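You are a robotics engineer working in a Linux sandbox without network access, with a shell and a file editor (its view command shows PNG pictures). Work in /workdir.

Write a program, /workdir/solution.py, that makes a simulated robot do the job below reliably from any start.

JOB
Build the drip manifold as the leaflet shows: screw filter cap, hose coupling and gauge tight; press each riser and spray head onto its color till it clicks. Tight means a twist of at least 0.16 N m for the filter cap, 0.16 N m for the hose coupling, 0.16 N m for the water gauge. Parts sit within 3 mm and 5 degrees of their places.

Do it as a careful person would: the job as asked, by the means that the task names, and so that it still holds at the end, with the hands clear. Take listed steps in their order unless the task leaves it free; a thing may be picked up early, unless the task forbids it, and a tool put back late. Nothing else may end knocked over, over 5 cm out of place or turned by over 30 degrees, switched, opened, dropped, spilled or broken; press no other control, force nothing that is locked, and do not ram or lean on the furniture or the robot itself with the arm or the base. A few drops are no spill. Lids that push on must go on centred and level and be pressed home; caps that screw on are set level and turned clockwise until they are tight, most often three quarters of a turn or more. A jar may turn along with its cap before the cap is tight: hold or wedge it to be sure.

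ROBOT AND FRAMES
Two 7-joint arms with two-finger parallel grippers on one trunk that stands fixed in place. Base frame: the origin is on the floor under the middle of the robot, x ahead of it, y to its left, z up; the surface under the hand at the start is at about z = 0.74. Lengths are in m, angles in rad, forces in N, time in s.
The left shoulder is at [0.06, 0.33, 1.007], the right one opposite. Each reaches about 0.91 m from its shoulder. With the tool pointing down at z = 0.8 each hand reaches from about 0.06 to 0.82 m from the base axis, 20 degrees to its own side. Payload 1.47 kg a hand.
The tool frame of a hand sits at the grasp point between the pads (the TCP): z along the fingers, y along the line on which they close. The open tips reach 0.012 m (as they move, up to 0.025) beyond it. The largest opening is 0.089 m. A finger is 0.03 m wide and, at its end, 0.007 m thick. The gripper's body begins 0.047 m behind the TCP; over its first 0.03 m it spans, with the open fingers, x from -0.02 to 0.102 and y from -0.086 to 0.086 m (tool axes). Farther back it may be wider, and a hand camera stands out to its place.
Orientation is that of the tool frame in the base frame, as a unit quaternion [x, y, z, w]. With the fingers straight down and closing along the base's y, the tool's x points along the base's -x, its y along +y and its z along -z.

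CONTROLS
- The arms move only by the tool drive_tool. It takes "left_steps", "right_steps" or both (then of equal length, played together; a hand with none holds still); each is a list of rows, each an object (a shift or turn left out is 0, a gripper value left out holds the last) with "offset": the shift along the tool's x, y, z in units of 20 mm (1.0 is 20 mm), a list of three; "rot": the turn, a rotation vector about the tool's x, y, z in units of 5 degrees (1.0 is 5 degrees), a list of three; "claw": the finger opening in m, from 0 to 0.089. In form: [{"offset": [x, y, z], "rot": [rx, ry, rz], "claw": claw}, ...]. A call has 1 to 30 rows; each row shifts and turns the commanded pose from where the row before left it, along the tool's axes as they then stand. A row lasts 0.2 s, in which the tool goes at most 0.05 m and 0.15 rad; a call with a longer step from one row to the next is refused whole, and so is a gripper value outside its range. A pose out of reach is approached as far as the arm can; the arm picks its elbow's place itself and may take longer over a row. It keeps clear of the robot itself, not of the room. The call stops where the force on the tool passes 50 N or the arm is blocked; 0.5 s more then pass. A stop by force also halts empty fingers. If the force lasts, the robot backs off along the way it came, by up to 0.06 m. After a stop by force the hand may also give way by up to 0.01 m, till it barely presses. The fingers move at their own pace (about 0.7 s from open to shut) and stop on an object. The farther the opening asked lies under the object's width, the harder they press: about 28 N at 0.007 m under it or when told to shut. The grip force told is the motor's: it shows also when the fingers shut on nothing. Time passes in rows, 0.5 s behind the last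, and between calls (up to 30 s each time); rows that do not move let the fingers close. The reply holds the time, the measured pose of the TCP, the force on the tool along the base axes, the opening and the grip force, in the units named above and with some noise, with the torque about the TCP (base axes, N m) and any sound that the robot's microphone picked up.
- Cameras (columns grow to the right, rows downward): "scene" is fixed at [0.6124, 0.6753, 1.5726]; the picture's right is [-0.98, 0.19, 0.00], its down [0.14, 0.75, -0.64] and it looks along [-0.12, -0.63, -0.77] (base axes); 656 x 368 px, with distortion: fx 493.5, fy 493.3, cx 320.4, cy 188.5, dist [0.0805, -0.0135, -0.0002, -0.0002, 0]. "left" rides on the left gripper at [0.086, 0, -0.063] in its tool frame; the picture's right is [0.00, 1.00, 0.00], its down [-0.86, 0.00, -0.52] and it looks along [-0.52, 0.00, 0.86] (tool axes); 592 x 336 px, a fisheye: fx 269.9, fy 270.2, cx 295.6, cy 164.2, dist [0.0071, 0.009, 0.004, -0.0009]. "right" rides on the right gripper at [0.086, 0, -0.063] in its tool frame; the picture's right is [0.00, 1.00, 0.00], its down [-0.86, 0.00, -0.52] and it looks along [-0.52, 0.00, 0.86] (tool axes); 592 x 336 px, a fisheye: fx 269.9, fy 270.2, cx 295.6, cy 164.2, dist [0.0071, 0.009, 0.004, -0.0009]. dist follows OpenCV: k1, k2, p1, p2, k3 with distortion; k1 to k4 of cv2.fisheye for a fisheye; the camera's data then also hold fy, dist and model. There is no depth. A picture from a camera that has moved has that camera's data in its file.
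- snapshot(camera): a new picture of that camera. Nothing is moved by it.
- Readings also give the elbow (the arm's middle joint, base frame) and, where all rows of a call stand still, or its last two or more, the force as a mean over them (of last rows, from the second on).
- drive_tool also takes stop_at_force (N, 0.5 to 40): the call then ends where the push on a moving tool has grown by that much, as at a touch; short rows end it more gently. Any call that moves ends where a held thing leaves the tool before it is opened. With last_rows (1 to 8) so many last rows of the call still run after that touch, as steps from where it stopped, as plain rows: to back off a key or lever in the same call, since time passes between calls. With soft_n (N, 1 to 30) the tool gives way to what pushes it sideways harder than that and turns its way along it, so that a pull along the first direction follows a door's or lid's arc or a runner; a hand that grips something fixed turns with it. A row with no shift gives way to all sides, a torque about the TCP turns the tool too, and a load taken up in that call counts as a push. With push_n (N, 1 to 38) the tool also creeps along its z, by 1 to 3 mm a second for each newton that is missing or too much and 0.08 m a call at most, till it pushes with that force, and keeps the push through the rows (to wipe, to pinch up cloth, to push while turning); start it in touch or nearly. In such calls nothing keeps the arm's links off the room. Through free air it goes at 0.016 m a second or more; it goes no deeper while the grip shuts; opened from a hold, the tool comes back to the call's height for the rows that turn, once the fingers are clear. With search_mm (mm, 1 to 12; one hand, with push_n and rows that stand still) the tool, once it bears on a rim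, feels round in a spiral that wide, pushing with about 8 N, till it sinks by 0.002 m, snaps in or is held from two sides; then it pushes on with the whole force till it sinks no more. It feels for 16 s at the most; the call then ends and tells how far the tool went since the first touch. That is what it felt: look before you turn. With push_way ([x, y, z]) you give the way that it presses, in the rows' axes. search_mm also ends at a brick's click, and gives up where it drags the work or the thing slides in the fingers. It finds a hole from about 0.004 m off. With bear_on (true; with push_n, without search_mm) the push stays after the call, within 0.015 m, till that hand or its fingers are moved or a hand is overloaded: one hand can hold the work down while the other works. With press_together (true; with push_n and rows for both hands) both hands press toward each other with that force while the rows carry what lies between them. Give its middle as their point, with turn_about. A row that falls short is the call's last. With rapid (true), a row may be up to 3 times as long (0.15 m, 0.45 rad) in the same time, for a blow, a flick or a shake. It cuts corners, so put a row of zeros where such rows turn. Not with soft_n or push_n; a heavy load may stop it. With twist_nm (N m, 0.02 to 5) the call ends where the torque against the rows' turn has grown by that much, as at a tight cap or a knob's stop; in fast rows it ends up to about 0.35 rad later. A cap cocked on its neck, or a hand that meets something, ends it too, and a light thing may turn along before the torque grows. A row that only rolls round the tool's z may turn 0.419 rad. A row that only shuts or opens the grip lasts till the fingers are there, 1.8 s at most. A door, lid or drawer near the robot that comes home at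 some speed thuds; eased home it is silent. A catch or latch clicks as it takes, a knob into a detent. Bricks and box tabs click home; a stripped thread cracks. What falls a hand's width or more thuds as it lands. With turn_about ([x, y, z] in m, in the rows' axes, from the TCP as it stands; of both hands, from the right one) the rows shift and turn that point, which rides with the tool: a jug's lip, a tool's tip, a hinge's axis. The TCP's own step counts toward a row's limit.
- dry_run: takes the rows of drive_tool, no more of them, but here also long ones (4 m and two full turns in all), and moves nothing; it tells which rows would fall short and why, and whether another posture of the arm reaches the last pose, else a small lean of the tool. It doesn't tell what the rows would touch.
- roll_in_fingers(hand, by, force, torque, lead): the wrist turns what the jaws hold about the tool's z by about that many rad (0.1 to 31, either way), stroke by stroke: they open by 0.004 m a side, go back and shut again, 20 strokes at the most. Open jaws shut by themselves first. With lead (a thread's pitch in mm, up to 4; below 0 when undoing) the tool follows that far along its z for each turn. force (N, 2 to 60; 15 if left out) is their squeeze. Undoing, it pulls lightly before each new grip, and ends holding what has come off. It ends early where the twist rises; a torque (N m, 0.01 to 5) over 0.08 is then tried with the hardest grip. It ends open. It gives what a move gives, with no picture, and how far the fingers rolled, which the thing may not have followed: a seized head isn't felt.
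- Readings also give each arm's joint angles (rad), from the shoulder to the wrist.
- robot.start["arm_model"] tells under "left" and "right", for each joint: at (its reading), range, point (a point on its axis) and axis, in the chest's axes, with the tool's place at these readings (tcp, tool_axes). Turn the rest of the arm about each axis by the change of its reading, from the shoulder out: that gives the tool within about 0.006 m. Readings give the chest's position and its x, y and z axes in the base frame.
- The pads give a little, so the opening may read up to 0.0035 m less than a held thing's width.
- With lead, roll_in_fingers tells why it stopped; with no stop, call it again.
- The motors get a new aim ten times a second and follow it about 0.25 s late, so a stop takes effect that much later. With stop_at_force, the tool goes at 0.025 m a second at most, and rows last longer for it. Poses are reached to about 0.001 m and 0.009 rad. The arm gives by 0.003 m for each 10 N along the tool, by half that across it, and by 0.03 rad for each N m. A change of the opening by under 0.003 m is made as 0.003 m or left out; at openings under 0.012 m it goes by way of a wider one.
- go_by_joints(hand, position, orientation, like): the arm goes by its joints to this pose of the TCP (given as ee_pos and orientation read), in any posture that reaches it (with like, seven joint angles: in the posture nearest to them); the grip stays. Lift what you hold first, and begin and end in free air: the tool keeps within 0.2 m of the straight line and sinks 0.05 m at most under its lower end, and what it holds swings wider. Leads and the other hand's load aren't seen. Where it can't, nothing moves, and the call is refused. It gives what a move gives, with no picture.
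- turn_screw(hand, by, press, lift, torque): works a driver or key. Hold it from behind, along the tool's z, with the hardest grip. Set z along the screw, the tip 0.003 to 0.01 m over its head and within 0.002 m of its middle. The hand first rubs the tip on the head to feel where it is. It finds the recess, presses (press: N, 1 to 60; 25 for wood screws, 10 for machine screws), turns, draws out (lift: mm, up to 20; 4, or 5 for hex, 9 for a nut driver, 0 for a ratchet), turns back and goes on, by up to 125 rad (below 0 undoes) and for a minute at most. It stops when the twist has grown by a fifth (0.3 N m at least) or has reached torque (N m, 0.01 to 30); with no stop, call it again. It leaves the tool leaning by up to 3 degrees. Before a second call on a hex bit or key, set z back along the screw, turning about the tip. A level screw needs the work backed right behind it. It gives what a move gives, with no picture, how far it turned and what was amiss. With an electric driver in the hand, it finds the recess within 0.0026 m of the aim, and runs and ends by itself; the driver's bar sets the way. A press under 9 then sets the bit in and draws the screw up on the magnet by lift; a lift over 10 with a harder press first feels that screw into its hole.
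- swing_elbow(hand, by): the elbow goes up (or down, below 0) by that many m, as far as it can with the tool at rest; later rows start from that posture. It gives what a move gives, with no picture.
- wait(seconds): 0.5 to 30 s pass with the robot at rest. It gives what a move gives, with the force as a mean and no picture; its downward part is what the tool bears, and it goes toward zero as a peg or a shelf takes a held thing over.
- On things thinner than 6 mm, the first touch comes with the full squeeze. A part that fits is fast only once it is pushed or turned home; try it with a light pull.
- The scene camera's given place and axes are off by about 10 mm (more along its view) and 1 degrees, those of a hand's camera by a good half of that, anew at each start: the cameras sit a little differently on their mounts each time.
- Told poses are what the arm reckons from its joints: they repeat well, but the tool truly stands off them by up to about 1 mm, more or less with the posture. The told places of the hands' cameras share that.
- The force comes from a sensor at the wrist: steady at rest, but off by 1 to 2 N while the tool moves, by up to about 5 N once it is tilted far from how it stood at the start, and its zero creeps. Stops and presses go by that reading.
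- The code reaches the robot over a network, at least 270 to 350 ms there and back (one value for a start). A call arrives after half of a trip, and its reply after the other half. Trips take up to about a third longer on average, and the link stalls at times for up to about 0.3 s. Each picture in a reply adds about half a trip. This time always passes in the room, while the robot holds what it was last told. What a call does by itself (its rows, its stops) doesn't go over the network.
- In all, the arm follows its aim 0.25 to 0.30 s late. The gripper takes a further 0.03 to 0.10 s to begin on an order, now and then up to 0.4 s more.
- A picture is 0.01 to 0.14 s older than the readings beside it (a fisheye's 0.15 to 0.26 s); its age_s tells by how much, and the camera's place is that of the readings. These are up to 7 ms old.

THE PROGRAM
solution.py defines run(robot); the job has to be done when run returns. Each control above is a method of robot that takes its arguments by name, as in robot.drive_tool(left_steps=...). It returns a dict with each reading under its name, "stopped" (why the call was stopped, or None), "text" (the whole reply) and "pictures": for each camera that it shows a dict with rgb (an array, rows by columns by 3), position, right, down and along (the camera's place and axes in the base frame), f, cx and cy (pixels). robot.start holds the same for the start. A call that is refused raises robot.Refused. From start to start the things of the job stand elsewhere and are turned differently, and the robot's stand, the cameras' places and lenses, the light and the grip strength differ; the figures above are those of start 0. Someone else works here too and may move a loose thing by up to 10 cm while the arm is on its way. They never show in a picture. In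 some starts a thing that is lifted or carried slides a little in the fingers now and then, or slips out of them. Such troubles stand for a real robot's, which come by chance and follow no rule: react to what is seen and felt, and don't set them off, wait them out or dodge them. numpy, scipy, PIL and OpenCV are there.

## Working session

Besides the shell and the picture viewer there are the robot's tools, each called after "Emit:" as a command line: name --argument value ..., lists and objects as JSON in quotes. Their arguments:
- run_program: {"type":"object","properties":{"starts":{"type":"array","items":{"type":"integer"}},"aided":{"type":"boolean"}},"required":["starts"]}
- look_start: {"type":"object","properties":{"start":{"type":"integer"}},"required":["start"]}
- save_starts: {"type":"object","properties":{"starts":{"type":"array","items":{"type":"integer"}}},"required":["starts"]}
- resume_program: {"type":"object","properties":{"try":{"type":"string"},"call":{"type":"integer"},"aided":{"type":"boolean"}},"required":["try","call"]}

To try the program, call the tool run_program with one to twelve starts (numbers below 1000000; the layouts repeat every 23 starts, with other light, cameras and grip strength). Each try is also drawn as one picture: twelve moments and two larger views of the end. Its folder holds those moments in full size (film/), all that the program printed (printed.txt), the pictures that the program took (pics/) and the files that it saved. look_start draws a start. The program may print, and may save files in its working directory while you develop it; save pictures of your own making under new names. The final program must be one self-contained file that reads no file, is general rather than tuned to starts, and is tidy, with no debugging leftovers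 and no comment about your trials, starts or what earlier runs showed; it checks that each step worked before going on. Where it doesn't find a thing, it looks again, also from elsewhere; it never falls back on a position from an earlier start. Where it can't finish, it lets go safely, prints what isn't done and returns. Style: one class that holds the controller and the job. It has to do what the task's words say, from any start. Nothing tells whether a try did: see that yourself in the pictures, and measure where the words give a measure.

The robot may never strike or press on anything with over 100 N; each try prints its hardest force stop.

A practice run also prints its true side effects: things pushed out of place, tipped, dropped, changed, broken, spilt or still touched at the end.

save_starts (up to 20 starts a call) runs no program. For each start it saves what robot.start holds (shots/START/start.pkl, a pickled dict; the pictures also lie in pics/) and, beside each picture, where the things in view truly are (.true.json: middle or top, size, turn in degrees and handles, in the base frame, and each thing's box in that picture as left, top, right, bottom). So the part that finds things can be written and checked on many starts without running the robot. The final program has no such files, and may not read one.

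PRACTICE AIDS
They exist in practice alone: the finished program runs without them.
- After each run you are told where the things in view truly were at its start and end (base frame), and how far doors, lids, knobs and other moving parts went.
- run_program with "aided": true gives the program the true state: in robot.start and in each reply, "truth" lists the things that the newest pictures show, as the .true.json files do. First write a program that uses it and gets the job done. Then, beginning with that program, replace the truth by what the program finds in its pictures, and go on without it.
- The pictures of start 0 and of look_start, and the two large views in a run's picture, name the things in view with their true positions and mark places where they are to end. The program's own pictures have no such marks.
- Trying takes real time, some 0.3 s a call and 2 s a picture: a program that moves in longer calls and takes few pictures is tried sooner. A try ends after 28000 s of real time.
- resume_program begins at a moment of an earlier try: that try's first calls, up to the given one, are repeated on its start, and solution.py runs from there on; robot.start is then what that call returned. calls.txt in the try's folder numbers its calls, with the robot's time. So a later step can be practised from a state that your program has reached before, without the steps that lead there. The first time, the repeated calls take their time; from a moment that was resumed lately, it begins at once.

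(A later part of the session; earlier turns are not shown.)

View /workdir/v/a.png

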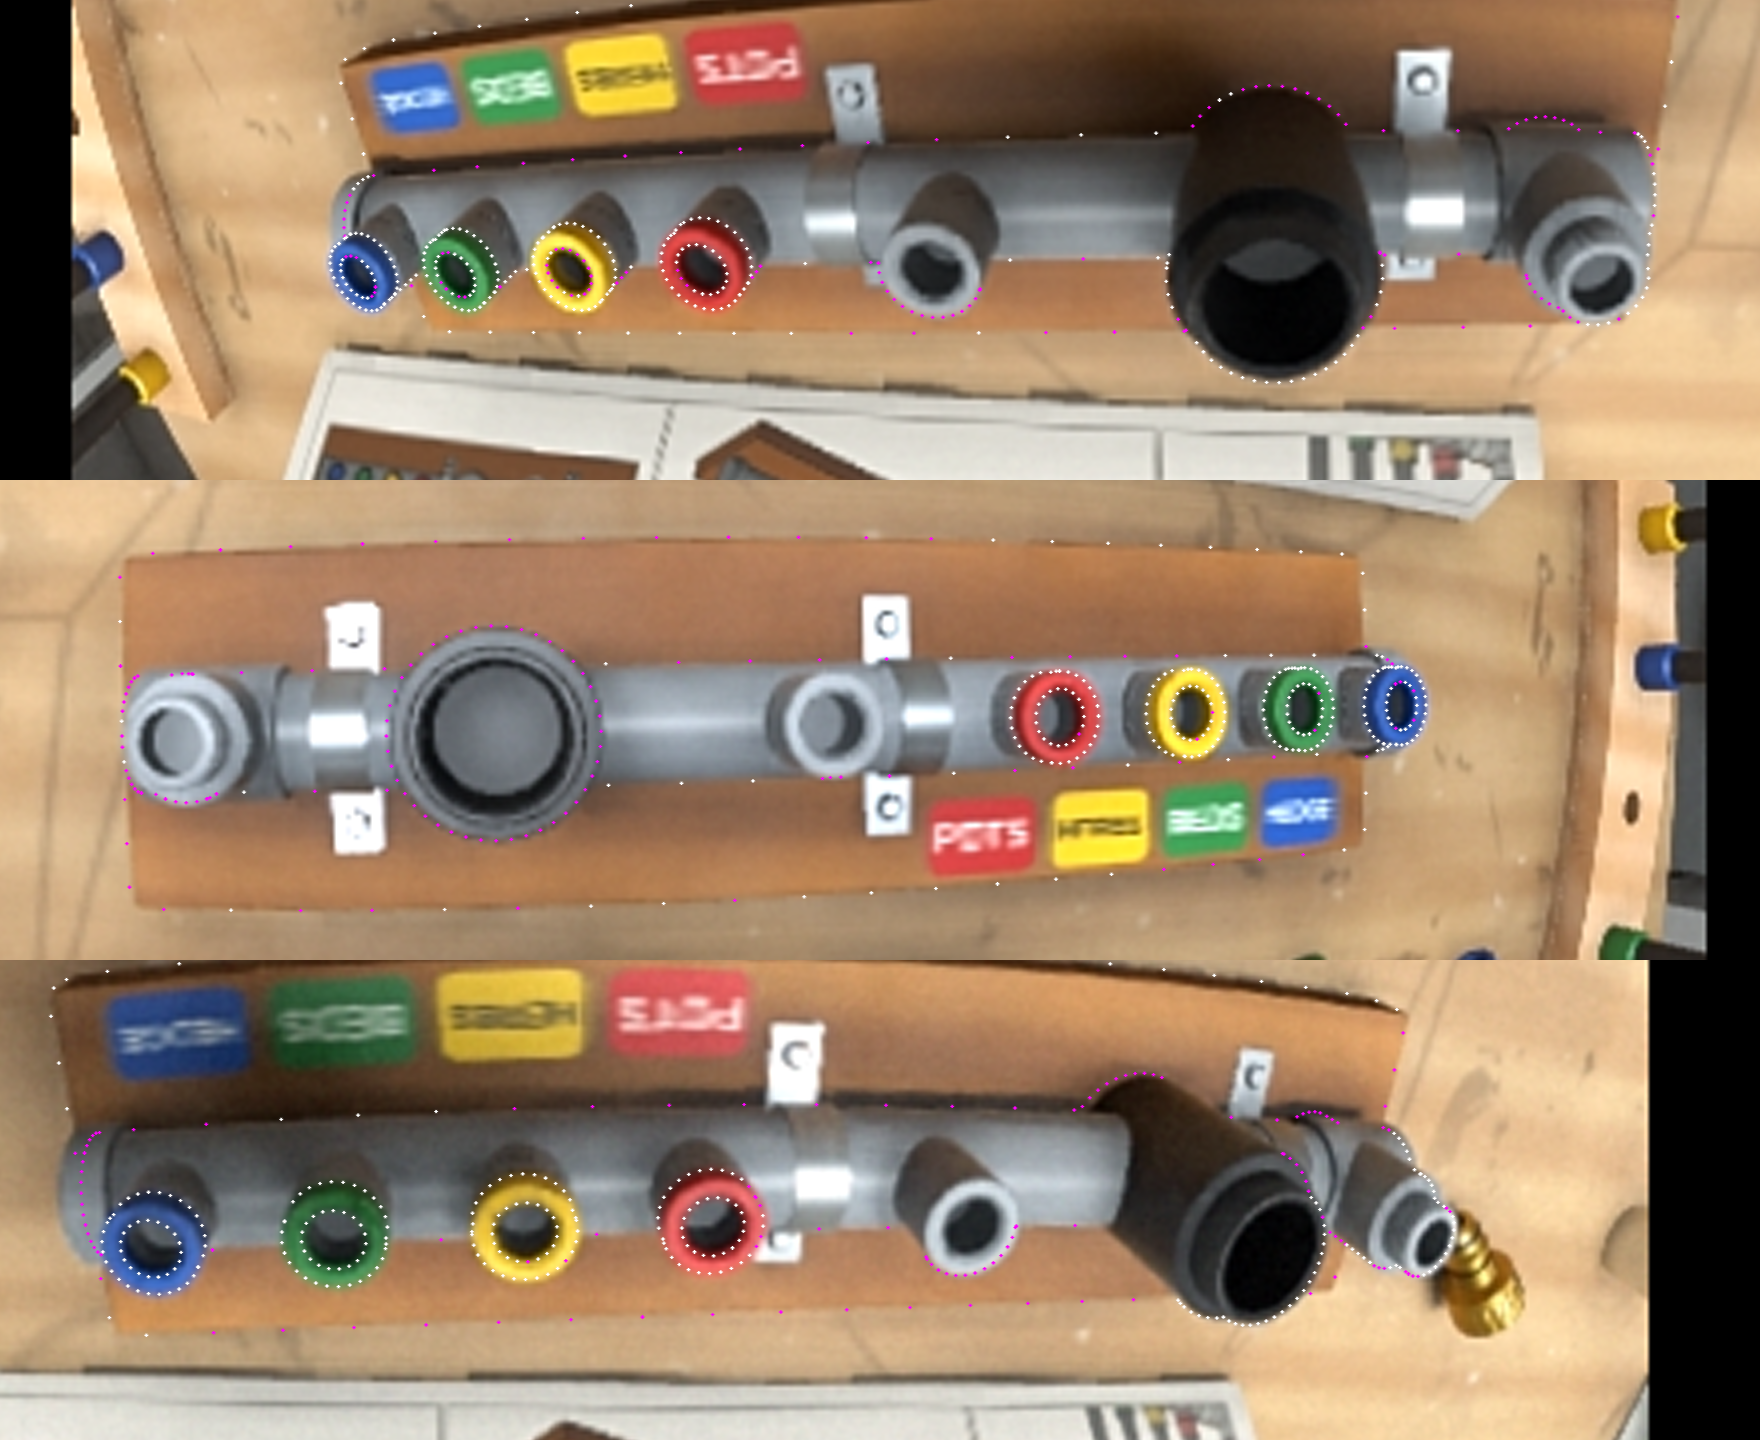

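```bash
cd /workdir && ls src dev runs && cat src/a_geometry.py src/b_shapes.py src/b2_parts.py
```

```text
dev:
base0.py
cam0.py
collect.py
exp0.py
kin0.py
off.py
util.py

runs:
003_start7
004_start13
005_start13
006_start13
007_start13
008_start13
009_start13
010_start13
011_start13
012_start13
012_start36
012_start59
013_start13
013_start36
014_start100
014_start103
015_start115
015_start120
015_start125
015_start128
015_start131
015_start137

src:
a_geometry.py
b2_parts.py
b_shapes.py
c_vision.py
e_motion.py
"""Build the drip manifold with two arms and their hand cameras.

Lengths are in mm, along the robot's base axes, with z = 0 on the table top. Poses are 4 x 4
matrices, often stacked. A part's own z is its axis, starting at the end that goes on first.
"""
from types import SimpleNamespace as Record

import cv2
import numpy as np
from scipy.spatial.transform import Rotation

HANDS = ('left', 'right')
TABLE = np.array([0.0, 0.0, 0.74])
X, Y, Z = np.eye(3)
inverse = np.linalg.inv


# ---------------------------------------------------------------- geometry

def pose(place=(0, 0, 0), turn=(0, 0, 0)):
    """Poses from places and rotation vectors."""
    place, turn = np.broadcast_arrays(np.asarray(place, float), np.asarray(turn, float))
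    result = np.tile(np.eye(4), place.shape[:-1] + (1, 1))
    turned = Rotation.from_rotvec(turn.reshape(-1, 3).copy()).as_matrix()
    result[..., :3, :3] = turned.reshape(place.shape + (3,))
    result[..., :3, 3] = place
    return result


def about(axis, degrees):
    return pose(turn=np.radians(degrees)[..., None] * axis)


def raised(poses, by):
    return pose(np.asarray(by, float)[..., None] * Z) @ poses


def apply(poses, points):
    return points @ np.swapaxes(poses[..., :3, :3], -1, -2) + poses[..., None, :3, 3]


def place_of(poses):
    return poses[..., :3, 3]


def turn_of(poses):
    turns = Rotation.from_matrix(poses[..., :3, :3].reshape(-1, 3, 3)).as_rotvec()
    return turns.reshape(poses.shape[:-2] + (3,))


def length(vectors):
    return np.linalg.norm(vectors, axis=-1)


def unit(vectors):
    return vectors / (length(vectors)[..., None] + 1e-12)


def grid(*axes):
    """Every combination of the given values, one in each row."""
    return np.stack(np.meshgrid(*axes, indexing='ij'), -1).reshape(-1, len(axes)).astype(float)


def divided(poses, step=45.0, angle=0.135):
    """The same path with its steps cut short enough, each a straight line and an even turn."""
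    path = [poses[0]]
    for begin, end in zip(poses, poses[1:]):
        move = inverse(begin) @ end
        shift, turn = place_of(move), turn_of(move)
        count = int(np.ceil(max(length(shift) / step, length(turn) / angle, 1e-6)))
        shares = np.arange(1, count + 1)[:, None] / count
        path.extend(begin @ pose(shares * shift, shares * turn))


def rows_along(path):
    """The rows of drive_tool that lead through these poses."""
    moves = inverse(path[:-1]) @ path[1:]
    return [{'offset': (shift / 20).tolist(), 'rot': (np.degrees(turn) / 5).tolist()}
            for shift, turn in zip(place_of(moves), turn_of(moves))]


# ---------------------------------------------------------------- the arm and its hand

POINTING_DOWN = about(Y, 180)
CAMERA = pose((86, 0, -62.8)) @ about(Y, -31.17) @ about(Z, 90)
OPEN = 89.0


def arm_from(start, hand):
    """The arm's joints as twists, from the model that the robot gives."""
    model = start['arm_model'][hand]
    chest = pose(1000 * (start['chest position'] - TABLE))
    chest[:3, :3] = np.transpose(start['chest axes'])
    points = apply(chest, 1000 * np.array(model['point']))
    axes = unit(model['axis'] @ chest[:3, :3].T)
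    twists = np.zeros((7, 4, 4))
    twists[:, :3, :3] = np.cross(np.eye(3), axes[:, None])
    twists[:, :3, 3] = np.cross(points, axes)
    turn = Rotation.from_matrix(np.transpose(model['tool_axes'])).as_rotvec()
    low, high = np.transpose(model['range'])
    return Record(at=np.array(model['at']), low=low, high=high, points=points, axes=axes,
                  twists=twists, tool=chest @ pose(1000 * np.array(model['tcp']), turn))


def forward(arm, joints):
    """The tool's pose and each joint's point and axis, for every row of joint angles."""
    link, points, axes = np.eye(4), [], []
    for k, twist in enumerate(arm.twists):
        angle = (joints[:, k] - arm.at[k])[:, None, None]
        link = link @ (np.eye(4) + np.sin(angle) * twist + (1 - np.cos(angle)) * (twist @ twist))
        points.append(link[:, :3, :3] @ arm.points[k] + place_of(link))
        axes.append(link[:, :3, :3] @ arm.axes[k])
    return link @ arm.tool, np.stack(points, 1), np.stack(axes, 1)


def backward(arm, goals, seeds, rounds=18):
    """Joint angles near the seeds that reach the goals, and whether they do so with room left."""
    joints = np.array(np.broadcast_to(seeds, (len(goals), 7)))
    low, high = arm.low + 0.12, arm.high - 0.12
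    low[3], low[5], high[3], high[5] = 0.3, -1.0, 2.7, 2.6
    for _ in range(rounds):
        tools, points, axes = forward(arm, joints)
        way = tools[:, :3, 2]
        miss = np.hstack([place_of(goals) - place_of(tools), 200 * (goals[:, :3, 2] - way)])
        effect = np.concatenate([np.cross(axes, place_of(tools)[:, None] - points),
                                 200 * np.cross(axes, way[:, None])], 2)[:, :6]
        pull = np.linalg.solve(np.swapaxes(effect, 1, 2) @ effect + 150 * np.eye(6), miss[..., None])
        step = (effect @ pull)[..., 0]
        step *= np.minimum(1, 0.5 / (np.abs(step).max(1, keepdims=True) + 1e-9))
        joints[:, :6] = np.clip(joints[:, :6] + step, low[:6], high[:6])
    tools = forward(arm, joints)[0]
    across = np.einsum('ni,nij->nj', goals[:, :3, 0], tools[:, :3, :2])
    joints[:, 6] += np.arctan2(across[:, 1], across[:, 0]) * np.sign(arm.axes[6] @ arm.tool[:3, 2])
    return joints, (length(miss) < 1) & (low[6] < joints[:, 6]) & (joints[:, 6] < high[6])


def fingertip(opening):
    """How far the fingertips reach beyond the tool's origin."""
    return np.interp(opening, (0, 16, 30, 45, 60, OPEN), (24.2, 25.3, 25.2, 23.7, 21, 12.6))


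def finger_points(opening):
    inner, tip = opening / 2, fingertip(opening)
    side = [(inner, tip), (inner + 7, tip), (inner + 7, tip - 9), (inner + 14, tip - 10),
            (inner, tip - 15), (inner + 14, tip - 22), (inner + 16, tip - 38)]
    return np.array([(x, sign * y, z) for y, z in side for x in (-15, -5, 5, 15) for sign in (-1, 1)])


def body_points(opening):
    inner = opening / 2
    knuckle = min(inner + 52, 87)
    return np.vstack([
        grid((-10, 10), np.outer((-1, 1), (inner + 22,)), (-24,)),
        grid((-8, 8), np.outer((-1, 1), (inner + 36, knuckle)), (-34, -52, -70)),
        grid(np.linspace(-27, 27, 4), np.linspace(-54, 54, 7), (-45,)),
        grid((-33, 33), np.linspace(-54, 54, 5), np.linspace(-70, -160, 5)),
        grid((0,), (-56, 56), np.linspace(-70, -160, 5)),
        grid((-58,), (-20, 0, 20), (-80, -100, -120)),
        grid((55,), (0,), (-100, -115)),
        grid((74, 93, 112), (-15, 0, 15), (-64, -80, -96)),
    ])


def link_points(arm, joints):
    """Middles of balls that cover the wrist and the forearm."""
    tools, points, _ = forward(arm, joints)
    shares = np.linspace(0, 1, 7)[:, None]
    forearm = points[:, None, 3] * shares + points[:, None, 4] * (1 - shares)
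    return np.concatenate([apply(tools, grid((0,), (0,), (-185, -245))), forearm], 1)


# ---------------------------------------------------------------- the things of the job

def lathe(*corners, at=np.eye(4)):
    """A turned piece: corners (height, radius, paint of the face that follows) about its z."""
    return Record(pose=at, profile=np.array([c[:2] for c in corners], float),
                  paints=[c[2] for c in corners[:-1]])


def box(low, high, paint='unknown', at=np.eye(4)):
    return Record(pose=at, profile=None, bounds=np.array([low, high], float), paints=[paint])


def moved(shape, by):
    return [Record(**{**vars(piece), 'pose': by @ piece.pose}) for piece in shape]


def convex_bits(piece):
    """The corners of convex bodies that make up the piece."""
    if piece.profile is None:
        return apply(piece.pose, grid(*piece.bounds.T))[None]
    circle = about(Z, np.arange(0, 360, 22.5))[:, :3, 0]
    rings = piece.profile[:, None, 1:] * circle + piece.profile[:, None, :1] * Z
    return apply(piece.pose, np.concatenate([rings[:-1], rings[1:]], 1))


# ---------------------------------------------------------------- the height map

CELL = 2.0
MAP_CORNER = np.array([0.0, -800.0])
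MAP_SIZE = (600, 800)


def cells_of(points):
    cells = np.rint((points[..., :2] - MAP_CORNER) / CELL).astype(int)
    return np.clip(cells[..., 0], 0, MAP_SIZE[0] - 1), np.clip(cells[..., 1], 0, MAP_SIZE[1] - 1)


def heights_of(shape):
    """The shape seen from above, as the height of its top in every cell of the map."""
    heights = np.zeros(MAP_SIZE, np.int16)
    bits = [bit for piece in shape for bit in convex_bits(piece)]
    for bit in sorted(bits, key=lambda bit: bit[:, 2].max()):
        hull = cv2.convexHull(np.stack(cells_of(bit)[::-1], 1).astype(np.int32))
        cv2.fillConvexPoly(heights, hull, int(round(bit[:, 2].max())))
    return heights


def widened(heights):
    """Copies of the map with everything on it grown by some margins."""
    maps = {0: heights}
    for k in range(1, 41):
        heights = cv2.dilate(heights, cv2.getStructuringElement(
            cv2.MORPH_CROSS if k % 2 else cv2.MORPH_RECT, (3, 3)))
        if k * CELL in (2, 6, 16, 56, 80):
            maps[k * CELL] = heights
    return maps


def intrusion(maps, points, margin, on_table=False):
    """How deep the deepest of each set of points lies within the margin round things."""
    heights = maps[margin][cells_of(points)]
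    floor = heights + (margin * (heights > 0) if on_table else margin)
    return np.maximum(floor - points[..., 2], 0).max(-1)


COLOURS = ('red', 'yellow', 'green', 'blue')
SOCKETS = dict(zip(COLOURS, (39.5, 76.5, 113.5, 150.5)))
SOCKET_TOP = 61.5
MANIFOLD = [
    box((-180, -45, 0), (180, 45, 18), 'board'),
    lathe((-170, 0, 'grey'), (-170, 14, 'grey'), (170, 14, 'grey'), (170, 0), at=pose(31 * Z) @ about(Y, 90)),
    lathe((18, 13.5, 'grey'), (60.5, 13.5, 'grey'), (60.5, 9.7, 'grey'), (72, 9.7, 'grey'), (72, 0), at=pose(-150 * X)),
    lathe((18, 21, 'black'), (69, 21, 'black'), (69, 16.5, 'black'), (80, 16.5, 'black'), (80, 0), at=pose(-85 * X)),
    lathe((31, 11, 'grey'), (64, 11, 'grey'), (64, 0), at=pose(-15 * X)),
    *(lathe((31, 10.2, 'grey'), (56.5, 10.2, colour), (SOCKET_TOP, 10.2, colour), (SOCKET_TOP, 6.3, 'grey'), (50, 6.3, 'grey'), (50, 0),
            at=pose(x * X)) for colour, x in SOCKETS.items()),
]
```

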